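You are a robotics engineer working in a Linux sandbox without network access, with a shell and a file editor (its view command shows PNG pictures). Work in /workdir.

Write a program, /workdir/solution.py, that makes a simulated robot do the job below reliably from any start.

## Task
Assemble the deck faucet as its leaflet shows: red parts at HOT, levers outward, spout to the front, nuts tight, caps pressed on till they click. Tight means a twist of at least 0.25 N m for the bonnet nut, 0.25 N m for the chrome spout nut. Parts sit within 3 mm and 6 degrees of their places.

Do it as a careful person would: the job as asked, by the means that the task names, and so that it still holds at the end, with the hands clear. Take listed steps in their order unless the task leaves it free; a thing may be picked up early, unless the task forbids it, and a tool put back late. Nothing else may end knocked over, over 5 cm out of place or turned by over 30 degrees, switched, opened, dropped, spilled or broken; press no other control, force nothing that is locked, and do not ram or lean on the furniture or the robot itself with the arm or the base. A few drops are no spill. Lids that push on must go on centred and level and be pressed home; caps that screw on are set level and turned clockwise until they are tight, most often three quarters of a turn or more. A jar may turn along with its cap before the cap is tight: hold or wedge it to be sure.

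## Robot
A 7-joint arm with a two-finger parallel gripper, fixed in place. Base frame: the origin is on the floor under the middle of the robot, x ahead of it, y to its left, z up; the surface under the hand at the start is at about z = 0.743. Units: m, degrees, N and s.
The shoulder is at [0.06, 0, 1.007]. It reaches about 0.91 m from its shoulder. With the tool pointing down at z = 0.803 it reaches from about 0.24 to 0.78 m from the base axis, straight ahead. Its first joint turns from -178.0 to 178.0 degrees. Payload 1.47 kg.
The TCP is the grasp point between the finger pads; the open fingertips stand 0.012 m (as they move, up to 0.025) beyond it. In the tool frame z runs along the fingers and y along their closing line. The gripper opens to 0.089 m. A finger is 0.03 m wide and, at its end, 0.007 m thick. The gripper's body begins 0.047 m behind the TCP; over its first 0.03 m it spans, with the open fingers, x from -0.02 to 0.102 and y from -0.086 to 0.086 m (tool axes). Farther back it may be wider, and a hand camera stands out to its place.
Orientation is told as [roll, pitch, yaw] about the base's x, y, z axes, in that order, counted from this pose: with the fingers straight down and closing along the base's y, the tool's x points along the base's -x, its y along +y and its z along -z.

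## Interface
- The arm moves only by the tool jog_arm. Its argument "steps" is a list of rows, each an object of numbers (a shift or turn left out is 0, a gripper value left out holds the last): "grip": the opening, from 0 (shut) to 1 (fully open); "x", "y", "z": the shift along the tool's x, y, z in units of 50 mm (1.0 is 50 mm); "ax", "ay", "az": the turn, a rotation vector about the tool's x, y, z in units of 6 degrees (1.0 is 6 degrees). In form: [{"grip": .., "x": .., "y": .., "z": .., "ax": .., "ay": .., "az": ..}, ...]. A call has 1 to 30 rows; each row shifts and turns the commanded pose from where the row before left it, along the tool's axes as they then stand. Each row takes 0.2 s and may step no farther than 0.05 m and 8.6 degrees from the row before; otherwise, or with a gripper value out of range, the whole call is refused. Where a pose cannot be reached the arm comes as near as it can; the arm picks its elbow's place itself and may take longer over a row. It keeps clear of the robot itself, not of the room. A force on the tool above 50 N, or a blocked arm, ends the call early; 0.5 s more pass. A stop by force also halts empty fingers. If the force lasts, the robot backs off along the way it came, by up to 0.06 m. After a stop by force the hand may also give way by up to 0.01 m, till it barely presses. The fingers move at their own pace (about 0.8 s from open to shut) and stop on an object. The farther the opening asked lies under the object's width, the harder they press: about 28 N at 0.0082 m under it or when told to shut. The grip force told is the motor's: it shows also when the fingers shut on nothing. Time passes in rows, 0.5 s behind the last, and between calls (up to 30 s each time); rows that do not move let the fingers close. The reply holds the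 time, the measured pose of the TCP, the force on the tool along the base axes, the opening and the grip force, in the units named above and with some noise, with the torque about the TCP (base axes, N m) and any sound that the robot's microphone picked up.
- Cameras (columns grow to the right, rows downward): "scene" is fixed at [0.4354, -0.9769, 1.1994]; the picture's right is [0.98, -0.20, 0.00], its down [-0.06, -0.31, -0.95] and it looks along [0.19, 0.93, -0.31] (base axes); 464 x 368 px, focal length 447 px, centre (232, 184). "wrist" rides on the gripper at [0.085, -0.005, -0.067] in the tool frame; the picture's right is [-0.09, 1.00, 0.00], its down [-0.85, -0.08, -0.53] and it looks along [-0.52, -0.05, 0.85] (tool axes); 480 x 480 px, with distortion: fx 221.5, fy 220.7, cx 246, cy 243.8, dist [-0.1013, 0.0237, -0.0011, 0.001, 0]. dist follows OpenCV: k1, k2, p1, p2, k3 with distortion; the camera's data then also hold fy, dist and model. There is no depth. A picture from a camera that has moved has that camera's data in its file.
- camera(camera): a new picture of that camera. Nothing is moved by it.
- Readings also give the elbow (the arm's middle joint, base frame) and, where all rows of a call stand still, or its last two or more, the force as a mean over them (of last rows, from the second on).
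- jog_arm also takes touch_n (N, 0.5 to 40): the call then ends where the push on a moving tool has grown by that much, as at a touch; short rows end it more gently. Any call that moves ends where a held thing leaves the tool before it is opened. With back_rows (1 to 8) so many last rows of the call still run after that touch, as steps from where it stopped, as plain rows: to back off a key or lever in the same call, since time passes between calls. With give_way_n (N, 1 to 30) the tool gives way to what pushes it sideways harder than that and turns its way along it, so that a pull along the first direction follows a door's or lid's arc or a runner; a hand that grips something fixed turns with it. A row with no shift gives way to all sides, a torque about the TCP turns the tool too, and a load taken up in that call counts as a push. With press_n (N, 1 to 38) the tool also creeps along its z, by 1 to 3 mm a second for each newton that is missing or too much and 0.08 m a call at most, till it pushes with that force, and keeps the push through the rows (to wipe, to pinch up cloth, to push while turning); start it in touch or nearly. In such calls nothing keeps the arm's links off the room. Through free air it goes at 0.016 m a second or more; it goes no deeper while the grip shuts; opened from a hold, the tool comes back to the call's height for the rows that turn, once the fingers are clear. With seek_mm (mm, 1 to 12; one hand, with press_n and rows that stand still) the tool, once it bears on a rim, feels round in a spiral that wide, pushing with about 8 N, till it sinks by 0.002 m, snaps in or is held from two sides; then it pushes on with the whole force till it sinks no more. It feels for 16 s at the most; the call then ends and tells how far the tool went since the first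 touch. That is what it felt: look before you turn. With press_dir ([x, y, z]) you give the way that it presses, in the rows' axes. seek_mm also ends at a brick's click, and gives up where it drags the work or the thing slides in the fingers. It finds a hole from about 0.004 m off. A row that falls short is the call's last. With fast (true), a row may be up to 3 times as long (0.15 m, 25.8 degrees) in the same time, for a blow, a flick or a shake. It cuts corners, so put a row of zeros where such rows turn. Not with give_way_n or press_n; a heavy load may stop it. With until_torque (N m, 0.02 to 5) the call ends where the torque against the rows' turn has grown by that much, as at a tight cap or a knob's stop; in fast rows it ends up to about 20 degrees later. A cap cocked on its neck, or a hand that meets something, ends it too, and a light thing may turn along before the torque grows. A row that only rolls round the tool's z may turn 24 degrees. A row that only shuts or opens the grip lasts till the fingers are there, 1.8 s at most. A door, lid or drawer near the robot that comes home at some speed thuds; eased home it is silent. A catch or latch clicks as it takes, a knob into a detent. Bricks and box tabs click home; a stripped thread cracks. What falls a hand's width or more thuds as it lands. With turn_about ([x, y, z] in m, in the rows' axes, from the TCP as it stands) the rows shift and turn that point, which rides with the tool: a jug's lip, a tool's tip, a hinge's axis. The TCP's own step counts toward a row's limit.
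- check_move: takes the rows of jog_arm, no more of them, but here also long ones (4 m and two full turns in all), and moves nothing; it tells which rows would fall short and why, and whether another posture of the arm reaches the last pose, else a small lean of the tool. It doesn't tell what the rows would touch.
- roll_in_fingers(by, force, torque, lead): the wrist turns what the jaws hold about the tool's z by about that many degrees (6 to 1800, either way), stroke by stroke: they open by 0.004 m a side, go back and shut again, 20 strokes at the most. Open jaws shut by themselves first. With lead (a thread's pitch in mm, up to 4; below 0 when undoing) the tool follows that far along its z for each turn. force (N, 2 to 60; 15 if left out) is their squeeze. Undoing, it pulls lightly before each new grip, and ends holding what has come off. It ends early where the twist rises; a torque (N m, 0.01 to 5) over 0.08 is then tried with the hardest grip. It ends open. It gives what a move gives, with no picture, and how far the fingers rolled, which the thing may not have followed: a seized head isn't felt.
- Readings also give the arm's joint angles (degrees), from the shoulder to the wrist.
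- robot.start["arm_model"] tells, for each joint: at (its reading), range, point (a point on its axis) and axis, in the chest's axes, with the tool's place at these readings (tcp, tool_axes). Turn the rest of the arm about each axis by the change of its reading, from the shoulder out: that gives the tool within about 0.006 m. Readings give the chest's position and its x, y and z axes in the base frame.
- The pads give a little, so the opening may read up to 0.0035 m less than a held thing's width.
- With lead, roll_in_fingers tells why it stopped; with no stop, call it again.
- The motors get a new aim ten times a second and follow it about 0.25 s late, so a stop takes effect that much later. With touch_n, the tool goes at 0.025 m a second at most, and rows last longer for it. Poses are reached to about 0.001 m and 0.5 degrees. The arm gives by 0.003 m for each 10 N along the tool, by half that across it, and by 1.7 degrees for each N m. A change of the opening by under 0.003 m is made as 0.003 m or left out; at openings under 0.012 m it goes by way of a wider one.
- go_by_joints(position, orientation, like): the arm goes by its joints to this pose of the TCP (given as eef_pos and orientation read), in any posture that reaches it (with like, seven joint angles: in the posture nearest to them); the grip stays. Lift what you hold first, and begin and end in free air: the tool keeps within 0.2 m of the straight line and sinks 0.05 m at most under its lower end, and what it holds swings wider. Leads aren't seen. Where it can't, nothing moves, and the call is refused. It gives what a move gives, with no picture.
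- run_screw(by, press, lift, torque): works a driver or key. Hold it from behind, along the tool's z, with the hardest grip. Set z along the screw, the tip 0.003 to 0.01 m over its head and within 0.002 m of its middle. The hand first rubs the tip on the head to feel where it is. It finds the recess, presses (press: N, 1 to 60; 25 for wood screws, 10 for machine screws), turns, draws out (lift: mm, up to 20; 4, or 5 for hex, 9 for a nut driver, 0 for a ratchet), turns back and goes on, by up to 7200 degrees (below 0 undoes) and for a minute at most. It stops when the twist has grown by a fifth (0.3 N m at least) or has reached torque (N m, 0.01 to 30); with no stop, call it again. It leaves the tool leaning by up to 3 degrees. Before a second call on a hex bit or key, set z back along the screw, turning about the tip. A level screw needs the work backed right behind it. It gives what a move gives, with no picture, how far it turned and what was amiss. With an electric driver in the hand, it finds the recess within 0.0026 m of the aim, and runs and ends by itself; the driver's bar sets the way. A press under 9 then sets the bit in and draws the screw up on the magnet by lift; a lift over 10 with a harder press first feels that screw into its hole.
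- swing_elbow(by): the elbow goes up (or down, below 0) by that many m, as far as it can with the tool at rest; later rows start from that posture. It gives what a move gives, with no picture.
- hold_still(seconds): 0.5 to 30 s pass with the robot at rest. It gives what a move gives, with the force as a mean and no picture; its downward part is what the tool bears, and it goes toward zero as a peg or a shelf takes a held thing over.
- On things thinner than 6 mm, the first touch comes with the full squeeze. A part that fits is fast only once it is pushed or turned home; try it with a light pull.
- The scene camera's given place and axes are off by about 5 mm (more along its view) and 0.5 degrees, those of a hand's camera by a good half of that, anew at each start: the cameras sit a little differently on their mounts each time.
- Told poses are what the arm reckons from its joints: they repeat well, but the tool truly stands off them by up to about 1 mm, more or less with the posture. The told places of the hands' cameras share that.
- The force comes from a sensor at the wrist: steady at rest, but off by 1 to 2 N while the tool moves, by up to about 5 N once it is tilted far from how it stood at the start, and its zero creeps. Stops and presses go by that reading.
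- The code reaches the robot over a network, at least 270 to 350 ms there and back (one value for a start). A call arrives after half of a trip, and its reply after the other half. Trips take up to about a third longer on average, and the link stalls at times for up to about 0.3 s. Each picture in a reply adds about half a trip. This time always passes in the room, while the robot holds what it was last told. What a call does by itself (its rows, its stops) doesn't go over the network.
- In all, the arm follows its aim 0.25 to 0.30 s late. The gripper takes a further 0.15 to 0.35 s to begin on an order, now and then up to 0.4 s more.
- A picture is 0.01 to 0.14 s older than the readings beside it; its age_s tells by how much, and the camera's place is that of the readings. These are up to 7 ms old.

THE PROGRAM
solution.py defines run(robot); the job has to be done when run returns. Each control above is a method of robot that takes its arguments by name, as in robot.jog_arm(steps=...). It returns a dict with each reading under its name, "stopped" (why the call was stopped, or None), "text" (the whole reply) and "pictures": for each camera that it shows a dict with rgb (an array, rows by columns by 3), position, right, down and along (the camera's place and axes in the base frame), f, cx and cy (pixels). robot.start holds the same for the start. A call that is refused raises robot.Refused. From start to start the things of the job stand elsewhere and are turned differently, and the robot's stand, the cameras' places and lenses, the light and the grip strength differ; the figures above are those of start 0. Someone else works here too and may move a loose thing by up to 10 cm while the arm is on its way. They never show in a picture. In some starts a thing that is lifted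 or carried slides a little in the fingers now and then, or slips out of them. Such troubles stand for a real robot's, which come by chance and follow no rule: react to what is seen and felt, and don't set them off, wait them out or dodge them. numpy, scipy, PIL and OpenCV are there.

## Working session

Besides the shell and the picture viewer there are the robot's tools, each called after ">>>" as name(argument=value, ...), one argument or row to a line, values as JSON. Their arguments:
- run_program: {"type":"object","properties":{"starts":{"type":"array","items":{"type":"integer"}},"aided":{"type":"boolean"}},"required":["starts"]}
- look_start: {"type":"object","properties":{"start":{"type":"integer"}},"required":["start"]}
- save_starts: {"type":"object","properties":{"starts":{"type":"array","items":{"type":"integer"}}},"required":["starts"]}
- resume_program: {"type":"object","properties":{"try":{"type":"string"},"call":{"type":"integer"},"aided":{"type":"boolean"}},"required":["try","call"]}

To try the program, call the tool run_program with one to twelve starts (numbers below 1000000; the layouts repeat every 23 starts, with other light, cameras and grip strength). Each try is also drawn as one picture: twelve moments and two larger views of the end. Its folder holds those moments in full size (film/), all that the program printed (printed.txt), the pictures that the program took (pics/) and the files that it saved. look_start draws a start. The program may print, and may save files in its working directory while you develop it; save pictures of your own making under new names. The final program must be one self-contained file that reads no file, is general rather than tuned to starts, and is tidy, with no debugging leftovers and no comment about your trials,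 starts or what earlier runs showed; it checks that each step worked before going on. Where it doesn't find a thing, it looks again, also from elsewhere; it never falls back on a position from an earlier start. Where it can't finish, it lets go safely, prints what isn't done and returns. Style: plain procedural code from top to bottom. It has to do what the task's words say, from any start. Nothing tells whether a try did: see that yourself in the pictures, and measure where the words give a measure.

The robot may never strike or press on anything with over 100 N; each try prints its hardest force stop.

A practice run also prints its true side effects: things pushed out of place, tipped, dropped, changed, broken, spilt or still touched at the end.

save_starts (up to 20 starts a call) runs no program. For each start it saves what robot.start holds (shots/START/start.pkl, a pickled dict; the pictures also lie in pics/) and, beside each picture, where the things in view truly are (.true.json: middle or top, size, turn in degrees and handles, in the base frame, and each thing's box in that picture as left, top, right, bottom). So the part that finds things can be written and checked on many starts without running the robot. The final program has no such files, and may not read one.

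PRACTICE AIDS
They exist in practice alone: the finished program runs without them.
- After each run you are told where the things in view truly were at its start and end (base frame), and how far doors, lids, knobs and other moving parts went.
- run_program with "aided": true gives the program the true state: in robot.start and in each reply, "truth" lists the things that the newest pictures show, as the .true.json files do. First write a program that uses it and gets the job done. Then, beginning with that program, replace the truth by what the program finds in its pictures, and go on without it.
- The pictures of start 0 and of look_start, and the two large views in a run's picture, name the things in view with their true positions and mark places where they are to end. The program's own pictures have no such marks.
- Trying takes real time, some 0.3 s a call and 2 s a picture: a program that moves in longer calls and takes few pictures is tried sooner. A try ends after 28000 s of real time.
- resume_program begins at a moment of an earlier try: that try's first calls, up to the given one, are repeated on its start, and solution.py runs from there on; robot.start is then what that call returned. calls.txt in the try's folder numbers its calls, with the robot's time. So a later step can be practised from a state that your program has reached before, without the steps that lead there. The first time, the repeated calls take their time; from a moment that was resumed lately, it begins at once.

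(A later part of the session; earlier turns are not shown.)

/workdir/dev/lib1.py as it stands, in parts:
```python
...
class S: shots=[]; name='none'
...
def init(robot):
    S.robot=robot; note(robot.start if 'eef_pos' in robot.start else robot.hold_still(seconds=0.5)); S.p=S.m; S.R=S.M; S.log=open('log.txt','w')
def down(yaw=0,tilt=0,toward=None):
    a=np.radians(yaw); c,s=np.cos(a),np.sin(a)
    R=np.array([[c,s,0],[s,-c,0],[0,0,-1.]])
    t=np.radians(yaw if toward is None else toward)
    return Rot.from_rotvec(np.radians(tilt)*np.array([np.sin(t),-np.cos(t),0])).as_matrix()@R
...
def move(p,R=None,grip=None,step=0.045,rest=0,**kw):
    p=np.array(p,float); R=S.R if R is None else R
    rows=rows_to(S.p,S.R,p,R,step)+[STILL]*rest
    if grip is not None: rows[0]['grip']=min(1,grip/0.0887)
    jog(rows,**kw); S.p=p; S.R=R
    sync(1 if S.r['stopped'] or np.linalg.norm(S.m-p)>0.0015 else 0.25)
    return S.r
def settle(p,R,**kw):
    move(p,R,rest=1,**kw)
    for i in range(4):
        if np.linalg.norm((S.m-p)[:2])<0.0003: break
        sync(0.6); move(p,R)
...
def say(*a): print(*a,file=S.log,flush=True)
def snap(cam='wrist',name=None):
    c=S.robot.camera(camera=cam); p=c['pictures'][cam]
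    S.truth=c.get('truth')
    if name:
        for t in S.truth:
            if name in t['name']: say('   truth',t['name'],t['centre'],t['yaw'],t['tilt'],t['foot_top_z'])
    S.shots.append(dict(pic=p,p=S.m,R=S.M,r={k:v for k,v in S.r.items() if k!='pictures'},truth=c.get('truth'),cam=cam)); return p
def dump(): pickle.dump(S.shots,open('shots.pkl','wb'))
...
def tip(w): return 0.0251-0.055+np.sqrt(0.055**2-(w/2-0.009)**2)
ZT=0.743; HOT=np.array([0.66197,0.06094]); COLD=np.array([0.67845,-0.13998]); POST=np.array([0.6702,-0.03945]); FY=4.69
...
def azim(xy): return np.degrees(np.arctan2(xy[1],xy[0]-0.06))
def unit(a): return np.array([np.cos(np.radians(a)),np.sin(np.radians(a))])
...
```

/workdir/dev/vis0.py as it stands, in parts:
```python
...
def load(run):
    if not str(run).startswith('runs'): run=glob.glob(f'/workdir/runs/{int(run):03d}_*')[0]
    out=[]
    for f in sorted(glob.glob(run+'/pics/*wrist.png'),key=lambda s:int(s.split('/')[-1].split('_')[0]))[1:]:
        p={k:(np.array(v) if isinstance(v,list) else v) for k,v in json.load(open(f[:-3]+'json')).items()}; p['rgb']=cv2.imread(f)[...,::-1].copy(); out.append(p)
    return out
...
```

```bash
cd /workdir; ls; ls runs dev tmp; cat dev/lib1.py
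```

```text
dev
pics
runs
shots
solution.py
start0
tmp
dev:
cal_test.py
cal_test2.py
lib0.py
lib1.py
m1.py
m2.py
plot_layouts.py
sheet.py
truth.py
vis0.py

runs:
003_start0
004_start2
005_start0
006_start0
007_start0
008_start0
009_start0
009_start3
009_start5
010_start0
011_start0
012_start0

tmp:
a.png
b.png
c.png
cal0.npy
d.png
s.png
import numpy as np, cv2, pickle, json, time
from scipy.spatial.transform import Rotation as Rot
np.set_printoptions(precision=4,suppress=True,linewidth=200)
R0 = np.diag([-1.0, 1.0, -1.0])
class S: shots=[]; name='none'
def rot_of(r): return Rot.from_euler('xyz', r['orientation'], degrees=True).as_matrix() @ R0
def note(r):
    S.r=r; S.m=np.array(r['eef_pos']); S.M=rot_of(r); return r
def sync(a=1.0):
    S.p=S.p+a*(S.m-S.p); S.R=S.R@Rot.from_rotvec(a*Rot.from_matrix(S.R.T@S.M).as_rotvec()).as_matrix()
def init(robot):
    S.robot=robot; note(robot.start if 'eef_pos' in robot.start else robot.hold_still(seconds=0.5)); S.p=S.m; S.R=S.M; S.log=open('log.txt','w')
def down(yaw=0,tilt=0,toward=None):
    a=np.radians(yaw); c,s=np.cos(a),np.sin(a)
    R=np.array([[c,s,0],[s,-c,0],[0,0,-1.]])
    t=np.radians(yaw if toward is None else toward)
    return Rot.from_rotvec(np.radians(tilt)*np.array([np.sin(t),-np.cos(t),0])).as_matrix()@R
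def rows_to(p0,Ra,p1,Rb,step=0.045,turn=8.0):
    rv=Rot.from_matrix(Ra.T@Rb).as_rotvec()
    n=max(1,int(np.ceil(max(np.linalg.norm(p1-p0)/step,np.degrees(np.linalg.norm(rv))/turn))))
    rows=[];R=Ra
    for i in range(n):
        d=R.T@(p1-p0)/n/0.05; a=np.degrees(rv)/n/6
        rows.append(dict(x=d[0],y=d[1],z=d[2],ax=a[0],ay=a[1],az=a[2]))
        R=R@Rot.from_rotvec(rv/n).as_matrix()
    return [{k:float(v) for k,v in r.items()} for r in rows]
STILL={'x':0.0}
def jog(rows,**kw):
    for i in range(0,len(rows),30):
        note(S.robot.jog_arm(steps=rows[i:i+30],**kw))
        if S.r['stopped']: break
    return S.r
def move(p,R=None,grip=None,step=0.045,rest=0,**kw):
    p=np.array(p,float); R=S.R if R is None else R
    rows=rows_to(S.p,S.R,p,R,step)+[STILL]*rest
    if grip is not None: rows[0]['grip']=min(1,grip/0.0887)
    jog(rows,**kw); S.p=p; S.R=R
    sync(1 if S.r['stopped'] or np.linalg.norm(S.m-p)>0.0015 else 0.25)
    return S.r
def settle(p,R,**kw):
    move(p,R,rest=1,**kw)
    for i in range(4):
        if np.linalg.norm((S.m-p)[:2])<0.0003: break
        sync(0.6); move(p,R)
def grip(w): return jog([{'grip':min(1,w/0.0887)},STILL])
def brief(tag=''):
    r=S.r
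    extra=[l for l in r['text'].split('\n') if l.split(':')[0] not in ('clock','eef_pos','orientation','contact_force','torque','opening','grip_force','joint angles','elbow','chest position','chest axes',"joints allow a turn about the tool's z of")]
    extra=[e.replace("the force on the tool changed by as much as was asked; the commanded pose now lies on the row's line, as far along as the tool got",'touch') for e in extra]
    print(tag,'t',r['clock'],r['eef_pos'],r['orientation'],'F',r['contact_force'],'T',r['torque'],'o',r['opening'],r['grip_force'],extra,file=S.log,flush=True)
    T=[t for t in r.get('truth',[]) if S.name in t['name']]
    if T:
        t=min(T,key=lambda t:np.linalg.norm(t['centre']-S.m)); say('      truth',t['name'],t['centre'],t['yaw'],'tilt',t['tilt'],t['foot_top_z'])
def say(*a): print(*a,file=S.log,flush=True)
def snap(cam='wrist',name=None):
    c=S.robot.camera(camera=cam); p=c['pictures'][cam]
    S.truth=c.get('truth')
    if name:
        for t in S.truth:
            if name in t['name']: say('   truth',t['name'],t['centre'],t['yaw'],t['tilt'],t['foot_top_z'])
    S.shots.append(dict(pic=p,p=S.m,R=S.M,r={k:v for k,v in S.r.items() if k!='pictures'},truth=c.get('truth'),cam=cam)); return p
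def dump(): pickle.dump(S.shots,open('shots.pkl','wb'))
def home(az=0):
    a=np.radians(az)
    o=Rot.from_matrix(down(az)@R0).as_euler('xyz',degrees=True)
    note(S.robot.go_by_joints(position=[0.06+0.38*np.cos(a),0.38*np.sin(a),1.12],orientation=list(o),like=[az,-10,0,90,0,80,0])); sync()
def tip(w): return 0.0251-0.055+np.sqrt(0.055**2-(w/2-0.009)**2)
ZT=0.743; HOT=np.array([0.66197,0.06094]); COLD=np.array([0.67845,-0.13998]); POST=np.array([0.6702,-0.03945]); FY=4.69
def up(z=0.99,**kw): move([*S.p[:2],z],**kw)
def pick(xy,yaw,w,h,squeeze=0.01,op=0.016):
    R=down(yaw)
    move([*xy,0.99],R,grip=w+op)
    z=ZT+h+tip(w)
    settle([*xy,z],R); grip(max(0,w-squeeze)); brief('gripped'); S.below=S.m[2]-ZT
    up(); brief('lifted')
def tr(tag):
    T=[t for t in S.r.get('truth',[]) if S.name in t['name']]
    t=min(T,key=lambda t:np.linalg.norm(t['centre']-S.m))
    say(tag,S.r['clock'],'o',S.r['opening'],S.r['grip_force'],'in tool',np.round(1000*S.M.T@(t['centre']-S.m),1),'yaw',round((t['yaw']-S.r['orientation'][2])%360),'tilt',t['tilt'],S.r['stopped'] or '')
def find(name,near=None):
    T=[t for t in S.r['truth'] if name in t['name'] and t['foot_top_z'][0]<ZT+0.02]
    return min(T,key=lambda t:np.linalg.norm(np.array(t['centre'][:2])-(near if near is not None else S.m[:2])))
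def azim(xy): return np.degrees(np.arctan2(xy[1],xy[0]-0.06))
def unit(a): return np.array([np.cos(np.radians(a)),np.sin(np.radians(a))])
def stage(xy,w,tilt,to,yaw=None,toyaw=None):
    yaw=azim(xy) if yaw is None else yaw; toyaw=azim(to) if toyaw is None else toyaw
    R=down(yaw,tilt); c=np.array([-0.015,0,tip(w)])
    p=np.array([*xy,ZT+0.003])-R@c
    move([*(np.array([0.06,0])+0.62*unit(azim(xy))),0.99],R,grip=w+0.014)
    move(p+[0,0,0.05],R); settle(p,R); brief('at'); say(S.r['joint angles']); grip(0); brief('gripped'); up(0.85); brief('lifted')
    R=down(toyaw,tilt); p=np.array([*to,ZT+0.003])-R@c
    move(p+[0,0,0.1],R); move(p+[0,0,0.005],R); brief('over');say(S.r['joint angles']); move(p-[0,0,0.004],R,step=0.001,touch_n=3); brief('set'); grip(w+0.014); up(0.85); brief('left')
    move([*S.p[:2],0.99],down(toyaw))
def over(tg,z,yaw=FY):
    R=down(yaw); move([*tg,0.99],R); settle([*tg,z+S.below+0.002],R); brief('hover'); snap()
def seek(f=8,mm=3): jog([STILL]*3,press_n=f,seek_mm=mm); brief('seek'); sync()
def leave(w): grip(w+0.012); brief('open'); up(S.p[2]+0.04); brief('left'); snap(); up()
```

```bash
cd /workdir; cat dev/vis0.py; cat dev/truth.py; cat dev/sheet.py; cat dev/cal_test2.py; sed -n '/^def run/,$p' solution.py
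```

```text
import numpy as np, cv2, pickle
from scipy.spatial.transform import Rotation as Rot
from scipy.optimize import least_squares
np.set_printoptions(precision=4,suppress=True,linewidth=200)
def campose(pic,cal):
    A=np.array([pic['right'],pic['down'],pic['along']]).T
    u,_,vt=np.linalg.svd(A); A=u@vt
    return np.array(pic['position'])+A@cal[:3], A@Rot.from_rotvec(cal[3:6]).as_matrix()
def project(pic,cal,P):
    c,A=campose(pic,cal)
    q=(np.asarray(P)-c)@A
    z=np.maximum(q[...,2],1e-4); x=q[...,0]/z; y=q[...,1]/z
    k1,k2,p1,p2,k3=pic.get('dist',np.zeros(5))
    r2=np.minimum(x*x+y*y,9); d=1+r2*(k1+r2*(k2+r2*k3))
    return np.stack([pic['f']*(x*d+2*p1*x*y+p2*(r2+2*x*x))+pic['cx']+OFF,pic.get('fy',pic['f'])*(y*d+p1*(r2+2*y*y)+2*p2*x*y)+pic['cy']+OFF],-1)
OFF=0.0
def rays(pic,uv):
    K=np.array([[pic['f'],0,pic['cx']+OFF],[0,pic.get('fy',pic['f']),pic['cy']+OFF],[0,0,1]])
    n=cv2.undistortPointsIter(np.asarray(uv,float).reshape(-1,1,2),K,np.array(pic.get('dist',np.zeros(5)),float),None,None,(3,50,1e-6)).reshape(-1,2)
    return np.c_[n,np.ones(len(n))]
def hit(pic,cal,ray,z):
    c,A=campose(pic,cal); d=ray@A.T
    return c+d*((z-c[2])/d[:,2])[:,None]
def ortho(pic,cal,centre,z,half,res,yaw=0,interp=cv2.INTER_CUBIC):
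    hx,hy=np.broadcast_to(half,2)
    a=np.arange(-round(hx/res),round(hx/res)+1)*res; b=np.arange(-round(hy/res),round(hy/res)+1)*res
    X,Y=np.meshgrid(a,b,indexing='ij'); c,s=np.cos(np.radians(yaw)),np.sin(np.radians(yaw))
    P=np.stack([centre[0]+c*X-s*Y,centre[1]+s*X+c*Y,np.full_like(X,z)],-1)
    uv=project(pic,cal,P).astype(np.float32)
    return cv2.remap(pic['rgb'],uv[...,0],uv[...,1],interp),uv,P
def triang(obs,cal):
    M=np.zeros((3,3));b=np.zeros(3)
    for pic,uv in obs:
        c,A=campose(pic,cal); d=A@rays(pic,[uv])[0]; d/=np.linalg.norm(d); Q=np.eye(3)-np.outer(d,d); M+=Q;b+=Q@c
    return np.linalg.solve(M,b)
import glob,json
def load(run):
    if not str(run).startswith('runs'): run=glob.glob(f'/workdir/runs/{int(run):03d}_*')[0]
    out=[]
    for f in sorted(glob.glob(run+'/pics/*wrist.png'),key=lambda s:int(s.split('/')[-1].split('_')[0]))[1:]:
        p={k:(np.array(v) if isinstance(v,list) else v) for k,v in json.load(open(f[:-3]+'json')).items()}; p['rgb']=cv2.imread(f)[...,::-1].copy(); out.append(p)
    return out
def save(ims,cols=4,name='tmp/s.png'):
    ims=[np.clip(i,0,255).astype(np.uint8) for i in ims]; ims=[np.dstack([i]*3) if i.ndim==2 else i for i in ims]
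    H=max(i.shape[0] for i in ims);W=max(i.shape[1] for i in ims)
    ims=[np.pad(i,((0,H-i.shape[0]),(0,W-i.shape[1]),(0,0))) for i in ims]
    while len(ims)%cols: ims.append(ims[0]*0)
    cv2.imwrite('/workdir/'+name,np.vstack([np.hstack(ims[i:i+cols]) for i in range(0,len(ims),cols)])[...,::-1])
def ticks(im,res,step=0.005):
    im=np.ascontiguousarray(im);h,w=im.shape[:2];cy,cx=h//2,w//2
    for k in range(-60,61):
        d=int(round(k*step/res)); L=8 if k%2==0 else 4
        cv2.line(im,(cx+d,cy-L),(cx+d,cy+L),(0,255,255),1);cv2.line(im,(cx-L,cy+d),(cx+L,cy+d),(0,255,255),1)
    return im
from scipy.optimize import minimize
from scipy.ndimage import map_coordinates
def feat(pic):
    if 'F' not in pic: pic['F']=cv2.GaussianBlur(np.log(pic['rgb'].astype(np.float32)+20),(0,0),0.6)
    return pic['F']
def samp(pic,cal,P):
    uv=project(pic,cal,P); F=feat(pic)
    return np.stack([map_coordinates(F[...,c],[uv[...,1],uv[...,0]],order=1,mode='nearest') for c in range(3)],-1)
def fit_circles(pics,cal,c,radii,fixz=False,angs=None):
    a=np.radians(np.arange(0,360,5) if angs is None else angs); n=np.c_[np.cos(a),np.sin(a),0*a]
    x=np.r_[c,radii]*1000
    for e in (0.0012,0.0006,0.0003):
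        def f(x):
            x=x/1000; cc=x[:3].copy()
            if fixz: cc[2]=c[2]
            return -np.mean([np.tanh(np.linalg.norm(samp(p,cal,cc+n*(r+e))-samp(p,cal,cc+n*(r-e)),axis=-1)/0.5).mean() for p in pics for r in x[3:]])
        o=minimize(f,x,method='Nelder-Mead',options=dict(initial_simplex=np.vstack([x,x+np.eye(len(x))*e*800]),xatol=0.01,fatol=1e-5)); x=o.x
    return x,-o.fun
def side(pic,cal,c,half,res):
    cp=campose(pic,cal)[0]; d=c-cp; u=np.array([d[1],-d[0],0]);u/=np.linalg.norm(u)
    a=np.arange(-round(half[0]/res),round(half[0]/res)+1)*res; b=np.arange(-round(half[1]/res),round(half[1]/res)+1)*res
    P=c+a[None,:,None]*u-b[:,None,None]*np.array([0,0,1.])
    uv=project(pic,cal,P).astype(np.float32); print('elev',np.degrees(np.arctan2(-d[2],np.hypot(d[0],d[1]))))
    return cv2.remap(pic['rgb'],uv[...,0],uv[...,1],cv2.INTER_CUBIC)
import json,numpy as np
def things(i):
    T={}
    for c in ('scene','wrist'):
        for t in json.load(open(f'/workdir/shots/{i}/pics/000_{c}.true.json'))['things']: T[(t['name'],tuple(t['centre']))]=t
    return list(T.values())
import sys,glob,numpy as np,cv2
# usage: sheet.py rundir idxs(comma or a-b) [cols] [crop x0,y0,x1,y1] [scale]
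run=sys.argv[1]
if not run.startswith('runs'): run=glob.glob(f'/workdir/runs/{int(run):03d}_*')[0]
f=sorted(glob.glob(run+'/pics/*wrist.png'),key=lambda s:int(s.split('/')[-1].split('_')[0]))[1:]
idx=[]
for a in sys.argv[2].split(','):
    if '-' in a: u,v=a.split('-'); idx+=list(range(int(u),min(int(v)+1,len(f))))
    else: idx.append(int(a))
cols=int(sys.argv[3]) if len(sys.argv)>3 else 4
crop=[int(v) for v in sys.argv[4].split(',')] if len(sys.argv)>4 else [0,0,480,480]
k=float(sys.argv[5]) if len(sys.argv)>5 else 1
ims=[]
for i in idx:
    im=cv2.imread(f[i])[crop[1]:crop[3],crop[0]:crop[2]]
    im=cv2.resize(im,None,fx=k,fy=k,interpolation=cv2.INTER_CUBIC if k>1 else cv2.INTER_AREA)
    cv2.putText(im,str(i),(3,16),0,0.55,(0,255,0),2); ims.append(im)
while len(ims)%cols: ims.append(ims[0]*0)
cv2.imwrite('/workdir/tmp/s.png',np.vstack([np.hstack(ims[i:i+cols]) for i in range(0,len(ims),cols)]))
print(len(f),'pictures')
exec(open('dev/cal_test.py').read().split('def calib')[0])
pics=[s['pic'] for s in sh+sh5]
x0=np.load('tmp/cal0.npy')
F=[ofeats(p,x0,x0[6]) for p in pics]; M=[]
for i in range(len(pics)):
    for j in range(i):
        ms=[m[0] for m in cv2.BFMatcher().knnMatch(F[i][1],F[j][1],k=2) if m[0].distance<0.8*m[1].distance]
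        a=np.array([m.queryIdx for m in ms],int);b=np.array([m.trainIdx for m in ms],int)
        ok=np.linalg.norm(F[i][2][a]-F[j][2][b],axis=1)<0.004
        if ok.sum()>5: M.append((i,j,project(pics[i],x0,F[i][2][a[ok]]),project(pics[j],x0,F[j][2][b[ok]])))
def mod(p,y):
    q=dict(p); q['f']=p['f']*(1+y[0]); q['fy']=p['fy']*(1+y[1]); q['cx']=p['cx']+200*y[2]; q['cy']=p['cy']+200*y[3]; q['dist']=p['dist']+np.r_[y[4:8],0]; return q
def run(M,intr,poses=False):
    def f(x,raw=False):
        P=[mod(p,x[7:15]*intr) for p in pics]
        C=[x[:6]+(x[15+6*i:21+6*i] if poses else 0) for i in range(len(P))]
        r=[(project(P[j],C[j],hit(P[i],C[i],rays(P[i],a),x[6]))-b) for i,j,a,b in M]
        if raw: return r
        return np.concatenate([v.ravel()/0.3 for v in r]+[x[:3]/0.004,x[3:6]/0.006,x[7:15]/0.05,x[15:]/0.001])
    x=np.r_[x0,np.zeros(8+(6*len(pics) if poses else 0))]
    x=least_squares(f,x,loss='cauchy',x_scale=0.001,max_nfev=15).x
    r=f(x,True); print('med px',np.median(abs(np.concatenate(r))),x[:7]*1000,x[7:15])
    if poses: print(x[15:].reshape(-1,6)*1000)
run(M,0);run(M,1)
run([m for m in M if m[0]<6],0);run([m for m in M if m[0]<6],1)
run(M,1,True)
def run(robot):
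    init(robot)
    S.name='lever'; snap()
    hub=np.array([0.805,-0.418])-0.0262*unit(30)
    stage(hub,0.0266,45,np.array([0.42,-0.40]),-12,-35)
    S.name='spout nut'; stage(np.array([0.839,-0.217]),0.036,28,np.array([0.42,-0.25]))
    S.name='cover'
    pick([0.551,-0.469],-20,0.049,0.012,0.05); over(COLD,0.850); lower(COLD,0.819); leave(0.049)
    S.name='lever'; say('LEVER',len(S.shots))
    for near,tg,out in (([0.67,0.38],HOT,90),([0.42,-0.4],COLD,-90)):
        snap('scene')
        t=find('lever',near); hub=np.array(t['centre'][:2])-0.0262*unit(t['yaw'])
        move([*(np.array([0.06,0])+0.6*unit(azim(hub))),0.99],down(t['yaw']),grip=0.045); move([*hub,0.83]); 
        settle([*hub,ZT+0.003+tip(0.0266)],down(t['yaw'])); grip(0); brief('gripped'); S.below=S.m[2]-ZT; up(0.83); move([*(np.array([0.06,0])+0.6*unit(azim(hub))),0.99])
        over(tg,0.877,FY+out); lower(tg,0.853); jog([STILL]*8,press_n=15); brief('press'); sync(); leave(0.027)
    S.name='button'; say('BUTTON',len(S.shots))
    for xy,tg,yaw in (([0.559,-0.214],HOT,0),([0.657,-0.242],COLD,-85)):
        pick(xy,yaw,0.022,0.003,0.05); over(tg,0.877); move([*tg,0.86+S.below],step=0.002,touch_n=3); brief('down')
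        for f in (10,20,30): jog([STILL]*8,press_n=f); brief('press')
        sync(); up(S.m[2]+0.002,rest=2); brief('pull'); leave(0.022)
    S.name='ring'; say('RING',len(S.shots))
    pick([0.549,-0.323],-20,0.036,0.002,0.05); over(POST,0.899); lower(POST,0.836); leave(0.036)
    S.name='swing'
    pick([0.54505,0.01786],-85,0.036,0.020,0.05); S.below-=0.012; over(POST,0.899,FY-175+0*-5) 
    say(S.r['joint angles'])
    settle(S.p,down(FY-180));say(S.r['joint angles'])
    lower(POST,0.833); jog([STILL]*8,press_n=15); brief('press'); sync(); leave(0.036)
    move(S.p,down(-60))
    S.name='ring'
    pick([0.488,0.096],40,0.036,0.002,0.05); over(POST,0.899); lower(POST,0.867); leave(0.036)
    S.name='spout nut'; snap('scene')
    pick(find('spout nut')['centre'][:2],-20,0.036,0.002,0.05); over(POST,0.899,FY+60); move([*POST,0.87+S.below],step=0.002,touch_n=3); brief('down')
    for i in range(2):
        note(robot.roll_in_fingers(by=1800,force=15,torque=0.4,lead=1.4)); brief('roll'); sync()
        if S.r['stopped']: break
    leave(0.036)
    S.name='dome'
    pick([0.696,0.298],25,0.027,0.003,0.05); over(POST,0.899); move([*POST,0.88+S.below],step=0.002,touch_n=3); brief('down')
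    for f in (10,20,30): jog([STILL]*8,press_n=f); brief('press')
    sync(); up(S.m[2]+0.002,rest=2); brief('pull'); leave(0.027)
    dump()
```

```bash
cd /workdir; ls runs/012_start0 runs/012_start0/film; head -c 5000 runs/012_start0/log.txt
```

```text
runs/012_start0:
calls.txt
film
film.png
log.txt
pics
printed.txt
shots.pkl
solution.py

runs/012_start0/film:
00_319s.png
01_407s.png
02_452s.png
03_503s.png
04_558s.png
05_621s.png
06_700s.png
07_747s.png
08_829s.png
09_919s.png
10_1020s.png
11_1133s.png
at t 584.5 [0.7752, -0.4296, 0.7726] [0.0, 44.7, 168.3] F [1.0, 0.7, 2.8] T [0.0, 0.39, -0.1] o 0.0409 0.1 ['stops so far: 1']
      truth faucet lever [0.891, -0.457, 0.751] 15.0 tilt 0 [0.743, 0.759]
[-35.3, 72.0, 7.7, 52.9, 35.0, 16.3, -54.3]
gripped t 586.3 [0.7752, -0.4296, 0.7728] [0.0, 44.7, 168.3] F [0.8, 0.8, 2.6] T [-0.01, 0.36, -0.11] o 0.0 17.0 ['mean force: [0.95, 0.81, 2.7]', 'stops so far: 1']
      truth faucet lever [0.891, -0.457, 0.751] 15.0 tilt 0 [0.743, 0.759]
lifted t 587.6 [0.7739, -0.4283, 0.8491] [0.1, 44.8, 168.3] F [0.0, 0.8, 2.6] T [0.0, 0.3, -0.09] o 0.0 17.3 ['stops so far: 1']
      truth faucet lever [0.891, -0.457, 0.751] 15.0 tilt 0 [0.743, 0.759]
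over t 591.8 [0.4159, -0.3959, 0.7792] [0.3, 45.1, 145.1] F [0.2, 0.7, 2.1] T [0.09, 0.21, -0.08] o 0.0 17.1 ['stops so far: 1']
      truth faucet lever [0.891, -0.457, 0.751] 15.0 tilt 0 [0.743, 0.759]
[-107.0, 54.1, 64.5, 140.7, 31.7, -40.8, -72.6]
set t 594.7 [0.4141, -0.3961, 0.7714] [-0.3, 44.9, 144.7] F [0.4, 0.6, 1.8] T [0.07, 0.21, -0.09] o 0.0 17.3 ['stops so far: 1']
      truth faucet lever [0.891, -0.457, 0.751] 15.0 tilt 0 [0.743, 0.759]
left t 597.8 [0.4131, -0.3961, 0.851] [-0.3, 44.9, 144.7] F [0.5, 0.7, 1.8] T [0.06, 0.21, -0.1] o 0.0405 0.1 ['stops so far: 1']
      truth faucet lever [0.891, -0.457, 0.751] 15.0 tilt 0 [0.743, 0.759]
at t 613.5 [0.8407, -0.2164, 0.7742] [0.1, 27.6, 164.5] F [-0.1, 0.4, 2.3] T [0.01, 0.12, -0.03] o 0.0503 0.0 ['stops so far: 1']
      truth chrome spout nut [0.839, -0.217, 0.749] -55.0 tilt 0 [0.743, 0.755]
[-24.0, 71.0, 17.8, 49.4, -24.7, 34.5, 10.6]
gripped t 615.8 [0.8412, -0.2163, 0.7737] [0.0, 27.6, 164.5] F [0.7, 0.6, 1.8] T [-0.04, 0.21, -0.06] o 0.0352 28.0 ['mean force: [0.2, 0.48, 2.01]', 'stops so far: 1']
      truth chrome spout nut [0.839, -0.216, 0.75] -56.0 tilt 0 [0.744, 0.756]
lifted t 617.2 [0.8414, -0.2164, 0.8493] [0.0, 27.6, 164.5] F [0.4, 0.8, 1.2] T [-0.06, 0.18, -0.07] o 0.0352 27.6 ['stops so far: 1']
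      truth chrome spout nut [0.84, -0.215, 0.825] -56.0 tilt 0 [0.819, 0.831]
over t 623.5 [0.4216, -0.2504, 0.7802] [0.0, 28.1, 145.1] F [0.5, 0.4, 0.0] T [-0.01, 0.11, -0.04] o 0.0352 27.8 ['stops so far: 1']
      truth chrome spout nut [0.42, -0.249, 0.756] -75.0 tilt 0 [0.75, 0.762]
[-5.8, 15.7, -38.3, 153.2, -41.8, -18.7, 37.7]
set t 626.3 [0.4213, -0.2517, 0.7726] [0.0, 28.1, 145.1] F [0.4, 0.6, 1.4] T [-0.02, 0.13, -0.05] o 0.0352 28.1 ['stops so far: 1', 'stopped in row 10: touch']
      truth chrome spout nut [0.42, -0.25, 0.749] -75.0 tilt 0 [0.743, 0.755]
left t 629.6 [0.4219, -0.251, 0.8497] [-0.1, 28.0, 145.1] F [0.2, 0.8, 1.5] T [-0.03, 0.12, -0.07] o 0.05 0.1 ['stops so far: 1']
      truth chrome spout nut [0.42, -0.249, 0.749] -75.0 tilt 0 [0.743, 0.755]
gripped t 643.0 [0.5513, -0.4686, 0.7772] [0.0, 0.0, 160.0] F [0.2, 0.7, 0.6] T [-0.07, 0.02, 0.0] o 0.0471 27.6 ['mean force: [0.24, 0.61, 0.57]', 'stops so far: 1']
      truth chrome valve cover [0.552, -0.469, 0.759] -125.0 tilt 0 [0.743, 0.775]
lifted t 645.0 [0.5507, -0.4691, 0.9899] [0.0, 0.0, 160.1] F [0.2, 0.5, 0.1] T [-0.07, 0.03, 0.0] o 0.0471 27.7 ['stops so far: 1']
      truth chrome valve cover [0.551, -0.469, 0.971] -125.0 tilt 0 [0.955, 0.987]
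hover t 653.4 [0.6784, -0.1397, 0.8867] [-0.4, 0.1, -175.1] F [0.1, 0.9, -0.2] T [-0.13, 0.02, 0.01] o 0.0471 27.9 ['stops so far: 1']
      truth chrome valve cover [0.678, -0.139, 0.868] -100.0 tilt 0 [0.852, 0.884]
down t 658.6 [0.6789, -0.1401, 0.8532] [-0.3, 0.1, -175.0] F [-0.5, 0.8, 1.1] T [-0.12, -0.06, 0.01] o 0.0471 27.4 ['stops so far: 1', 'stopped in row 19: touch']
      truth chrome valve cover [0.679, -0.14, 0.835] -100.0 tilt 0 [0.819, 0.851]
open t 660.3 [0.6789, -0.1401, 0.8531] [-0.3, 0.1, -175.0] F [-0.3, 0.4, 0.7] T [-0.05, -0.04, 0.01] o 0.0612 0.1 ['mean force: [-0.41, 0.49, 0.77]', 'stops so far: 1']
      truth chrome valve cover [0.679, -0.14, 0.835] -100.0 tilt 0 [0.819, 0.85]
left t 661.5 [0.6784, -0.14, 0.8939] [-0.3, 0.2, -175.0] F [-0.2, 0.4, 0.3] T [-0.06, -0.01, 0.01] o 0.0612 0.0 ['stops so far: 1']
      truth chrome valve cover [0.679, -0.14, 0.835] -100.0 tilt 0 [0.819, 0.85]
LEVER 3
gripped t 677.9 [0.6469, 0.3731, 0.7709] [0.0, -0.1, -160.9] F [-0.1, 0.5, 0.4] T [-0.06, -0.04, 0.01] o 0.0264 28.2 ['mean force: [-0.08, 0.51, 0.44]', 'stops so far: 1']
      truth faucet lever [0.672, 0.382, 0.751] 19.0 tilt 0 [0.743, 0.759]
hover t 689.9 [0.6625, 0.0615, 0.9064] [0.1, -0.4, -85.3] F [-0.2, 0.8, -0.6] T [-0.13, -0.03, 0.01] o 0.0264 27.9 ['stops so far: 1']
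      truth faucet lever [0.661, 0.088, 0.886] 94.0 tilt 0 [0.878, 0.895]
down t 693.0 [0.6619, 0.0604, 0.8929] [0.0, -0.4, -85.4] F [0.0, 0.1, -0.7] T [-0.13, 0.01, 0.0] o 0.0264 27.6 ['stops so far: 1', 'stopped in row 10: touch']
      truth faucet lever [0.66, 0.087, 0.872] 94.0 tilt 1 [0.864, 0.881]
seek t 699.9 [0.6613, 0.0605, 0.8804] [1.0, -0.1, -85.8] F [0.0, 0.0, 0.5] T [-0.08, 0.02, 0.01] o 0.0264 28.6 ['mean force: [-1.12, -1.16, 
```

```bash
cd /workdir; sed -n 225,250p runs/012_start0/calls.txt | cut -c1-200; python3 -c "
import pickle
s=pickle.load(open('runs/012_start0/shots.pkl','rb'))
for k in s[:3]:
    print(k['r']['clock'],[(t['name'],t['centre'],t['yaw']) for t in k['truth'] if 'lever' in t['name']])
s=pickle.load(open('runs/011_start0/shots.pkl','rb'))
for k in s:
    print(k['r']['clock'],[(t['name'],t['centre'],t['yaw']) for t in k['truth'] if 'lever' in t['name']])
"; cat runs/012_start0/printed.txt | head -30
```

```text
225 560.1 s jog_arm
226 562.3 s jog_arm
227 563.7 s jog_arm
228 566.5 s jog_arm
229 568.0 s jog_arm
230 570.8 s jog_arm
231 572.6 s jog_arm
232 574.0 s jog_arm
233 576.3 s jog_arm
234 576.6 s camera
235 579.1 s jog_arm
236 582.2 s jog_arm
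237 584.5 s jog_arm
238 586.3 s jog_arm
239 587.6 s jog_arm
240 590.2 s jog_arm
241 591.8 s jog_arm
242 594.7 s jog_arm
243 596.5 s jog_arm
244 597.8 s jog_arm
245 600.8 s jog_arm
246 604.0 s jog_arm
247 606.9 s jog_arm
248 608.4 s jog_arm
249 609.4 s jog_arm
250 610.5 s jog_arm
576.3 [('faucet lever', [0.672, 0.382, 0.751], 19.0), ('faucet lever', [0.805, -0.418, 0.751], 30.0)]
653.4 [('faucet lever', [0.672, 0.382, 0.751], 19.0), ('faucet lever', [0.891, -0.457, 0.751], 15.0)]
661.5 [('faucet lever', [0.672, 0.382, 0.751], 19.0), ('faucet lever', [0.891, -0.457, 0.751], 15.0)]
322.7 [('faucet lever', [0.672, 0.382, 0.751], 19.0), ('faucet lever', [0.805, -0.418, 0.751], 30.0)]
389.6 [('faucet lever', [0.672, 0.382, 0.751], 19.0), ('faucet lever', [0.805, -0.418, 0.751], 30.0)]
504.8 [('faucet lever', [0.672, 0.382, 0.751], 19.0), ('faucet lever', [0.805, -0.418, 0.751], 30.0)]
529.6 [('faucet lever', [0.672, 0.382, 0.751], 19.0), ('faucet lever', [0.805, -0.418, 0.751], 30.0)]
544.7 [('faucet lever', [0.672, 0.382, 0.751], 19.0), ('faucet lever', [0.805, -0.418, 0.751], 30.0)]
```

View /workdir/runs/012_start0/film.png

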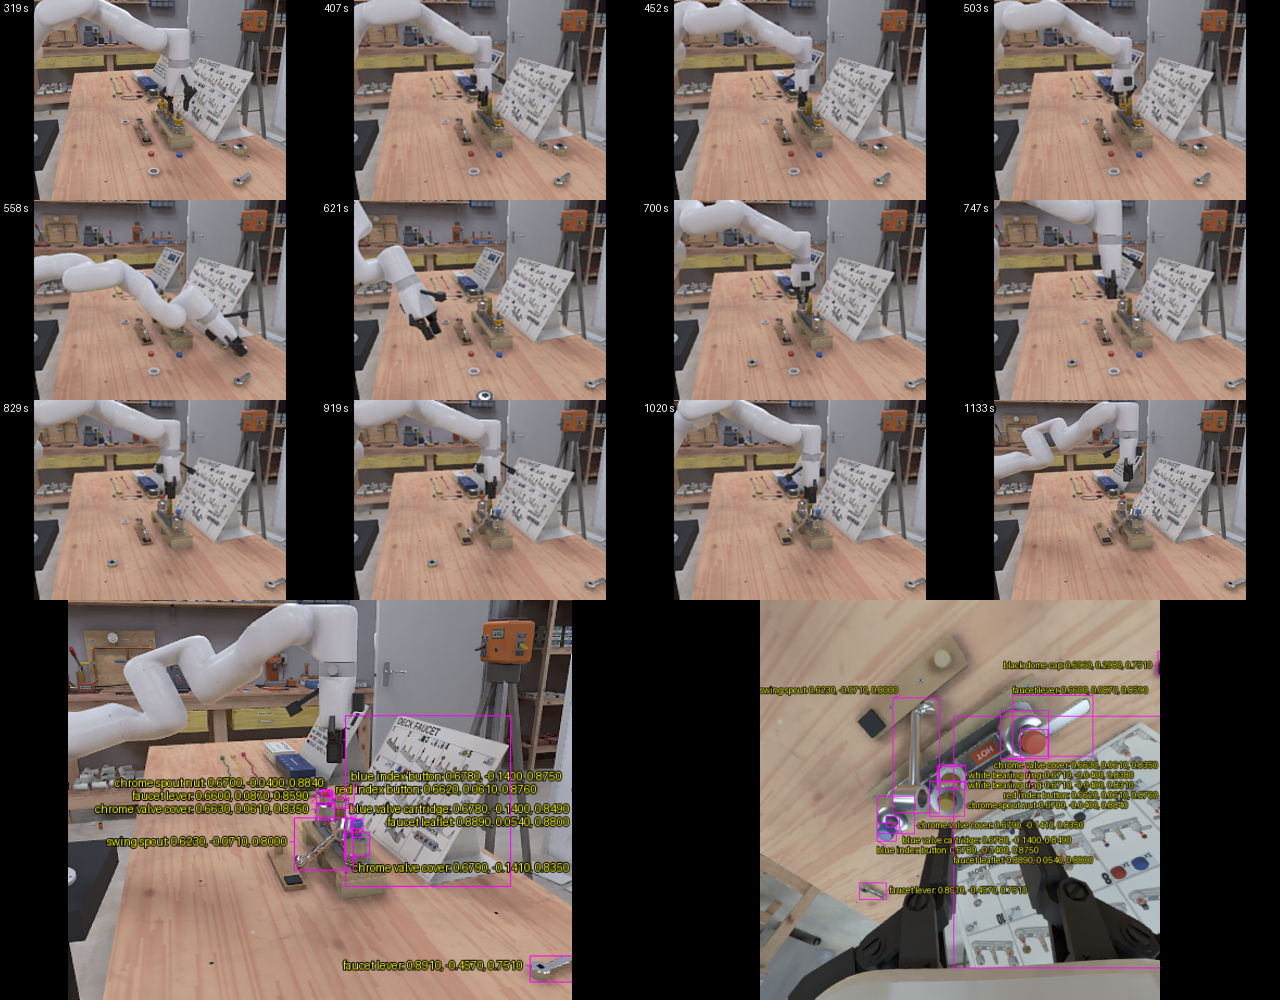

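```bash
cd /workdir; cat dev/lib1.py > solution.py; cat >> solution.py <<'EOF'

def lev(tag): say(tag,S.r['clock'],S.r['eef_pos'],S.r['contact_force'],[(t['centre'],t['yaw']) for t in S.r['truth'] if 'lever' in t['name']])
def run(robot):
    init(robot)
    S.name='lever'; snap('scene')
    xy=np.array([0.805,-0.418])-0.0262*unit(30); w=0.0266
    R=down(-12,45); c=np.array([-0.015,0,tip(w)])
    p=np.array([*xy,ZT+0.003])-R@c
    move([*(np.array([0.06,0])+0.62*unit(azim(xy))),0.99],R,grip=w+0.014); lev('a')
    a=S.p.copy(); b=p+[0,0,0.05]
    for k in range(1,7):
        move(a+(b-a)*k/6,R); lev(k)
    snap(); snap('scene')
    settle(p,R); lev('at'); snap(); snap('scene')
    dump()
EOF
```

```text
(no output)
```

>>> resume_program(
  try="011_start0",
  call=233,
  aided=true,
)

```text
start 0: the program ran to its end; ended at 590 s after 13 calls; force stops 0; side effects: none; picture: runs/013_start0/film.png
truly, at the start (base frame, m): rubber valve seat middle [0.52, 0.131, 0.751], turned -129.0 degrees; red valve cartridge middle [0.633, -0.301, 0.769], turned -86.0 degrees; chrome valve cover middle [0.72, 0.17, 0.759], turned -69.0 degrees; faucet lever middle [0.672, 0.382, 0.751], turned 19.0 degrees; white bearing ring middle [0.488, 0.096, 0.747], turned -87.0 degrees; rubber valve seat middle [0.661, 0.277, 0.751], turned -112.0 degrees; blue valve cartridge middle [0.601, 0.222, 0.769], turned -102.0 degrees; chrome valve cover middle [0.877, -0.268, 0.759], turned -99.0 degrees; faucet lever middle [0.805, -0.418, 0.751], turned 30.0 degrees; white bearing ring middle [0.549, -0.323, 0.747], turned -39.0 degrees; swing spout middle [0.55, -0.047, 0.778], turned 5.0 degrees; bonnet nut middle [0.615, 0.168, 0.75], turned -56.0 degrees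; red index button middle [0.559, -0.214, 0.749], turned -90.0 degrees; bonnet nut middle [0.693, -0.356, 0.75], turned -75.0 degrees; blue index button middle [0.657, -0.242, 0.749], turned -104.0 degrees; chrome spout nut middle [0.839, -0.217, 0.749], turned -55.0 degrees
truly, at the end (base frame, m): red valve cartridge middle [0.662, 0.061, 0.849], turned -86.0 degrees; chrome valve cover middle [0.663, 0.061, 0.835], turned -131.0 degrees; faucet lever middle [0.672, 0.382, 0.751], turned 19.0 degrees; white bearing ring middle [0.488, 0.096, 0.747], turned -87.0 degrees; chrome valve cover middle [0.551, -0.469, 0.759], turned -124.0 degrees; faucet lever middle [0.891, -0.457, 0.751], turned 15.0 degrees; white bearing ring middle [0.549, -0.323, 0.747], turned -39.0 degrees; swing spout middle [0.55, -0.047, 0.778], turned 5.0 degrees; red index button middle [0.559, -0.214, 0.749], turned -90.0 degrees; blue index button middle [0.657, -0.242, 0.749], turned -104.0 degrees; chrome spout nut middle [0.839, -0.217, 0.749], turned -55.0 degrees
```

```bash
cd /workdir; cat runs/013*/log.txt
```

```text
a 579.1 [0.5919, -0.3174, 0.9892] [0.9, 1.3, 2.8] [([0.805, -0.418, 0.751], 30.0)]
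1 580.4 [0.6233, -0.3365, 0.9615] [0.5, 1.2, 3.0] [([0.805, -0.418, 0.751], 30.0)]
2 581.4 [0.6532, -0.3552, 0.9348] [0.9, 1.0, 3.2] [([0.805, -0.418, 0.751], 30.0)]
3 582.7 [0.6836, -0.3732, 0.9063] [0.1, 1.1, 3.2] [([0.805, -0.418, 0.751], 30.0)]
4 584.0 [0.7142, -0.3924, 0.8795] [0.5, 1.2, 3.6] [([0.805, -0.418, 0.751], 30.0)]
5 585.2 [0.7451, -0.4109, 0.8522] [0.6, 1.0, 3.3] [([0.805, -0.418, 0.751], 30.0)]
6 586.5 [0.7752, -0.4298, 0.8243] [0.6, 1.0, 3.2] [([0.819, -0.424, 0.751], 29.0)]
at 588.8 [0.7753, -0.4299, 0.7737] [0.5, 0.8, 2.6] [([0.672, 0.382, 0.751], 19.0), ([0.891, -0.457, 0.751], 15.0)]
```

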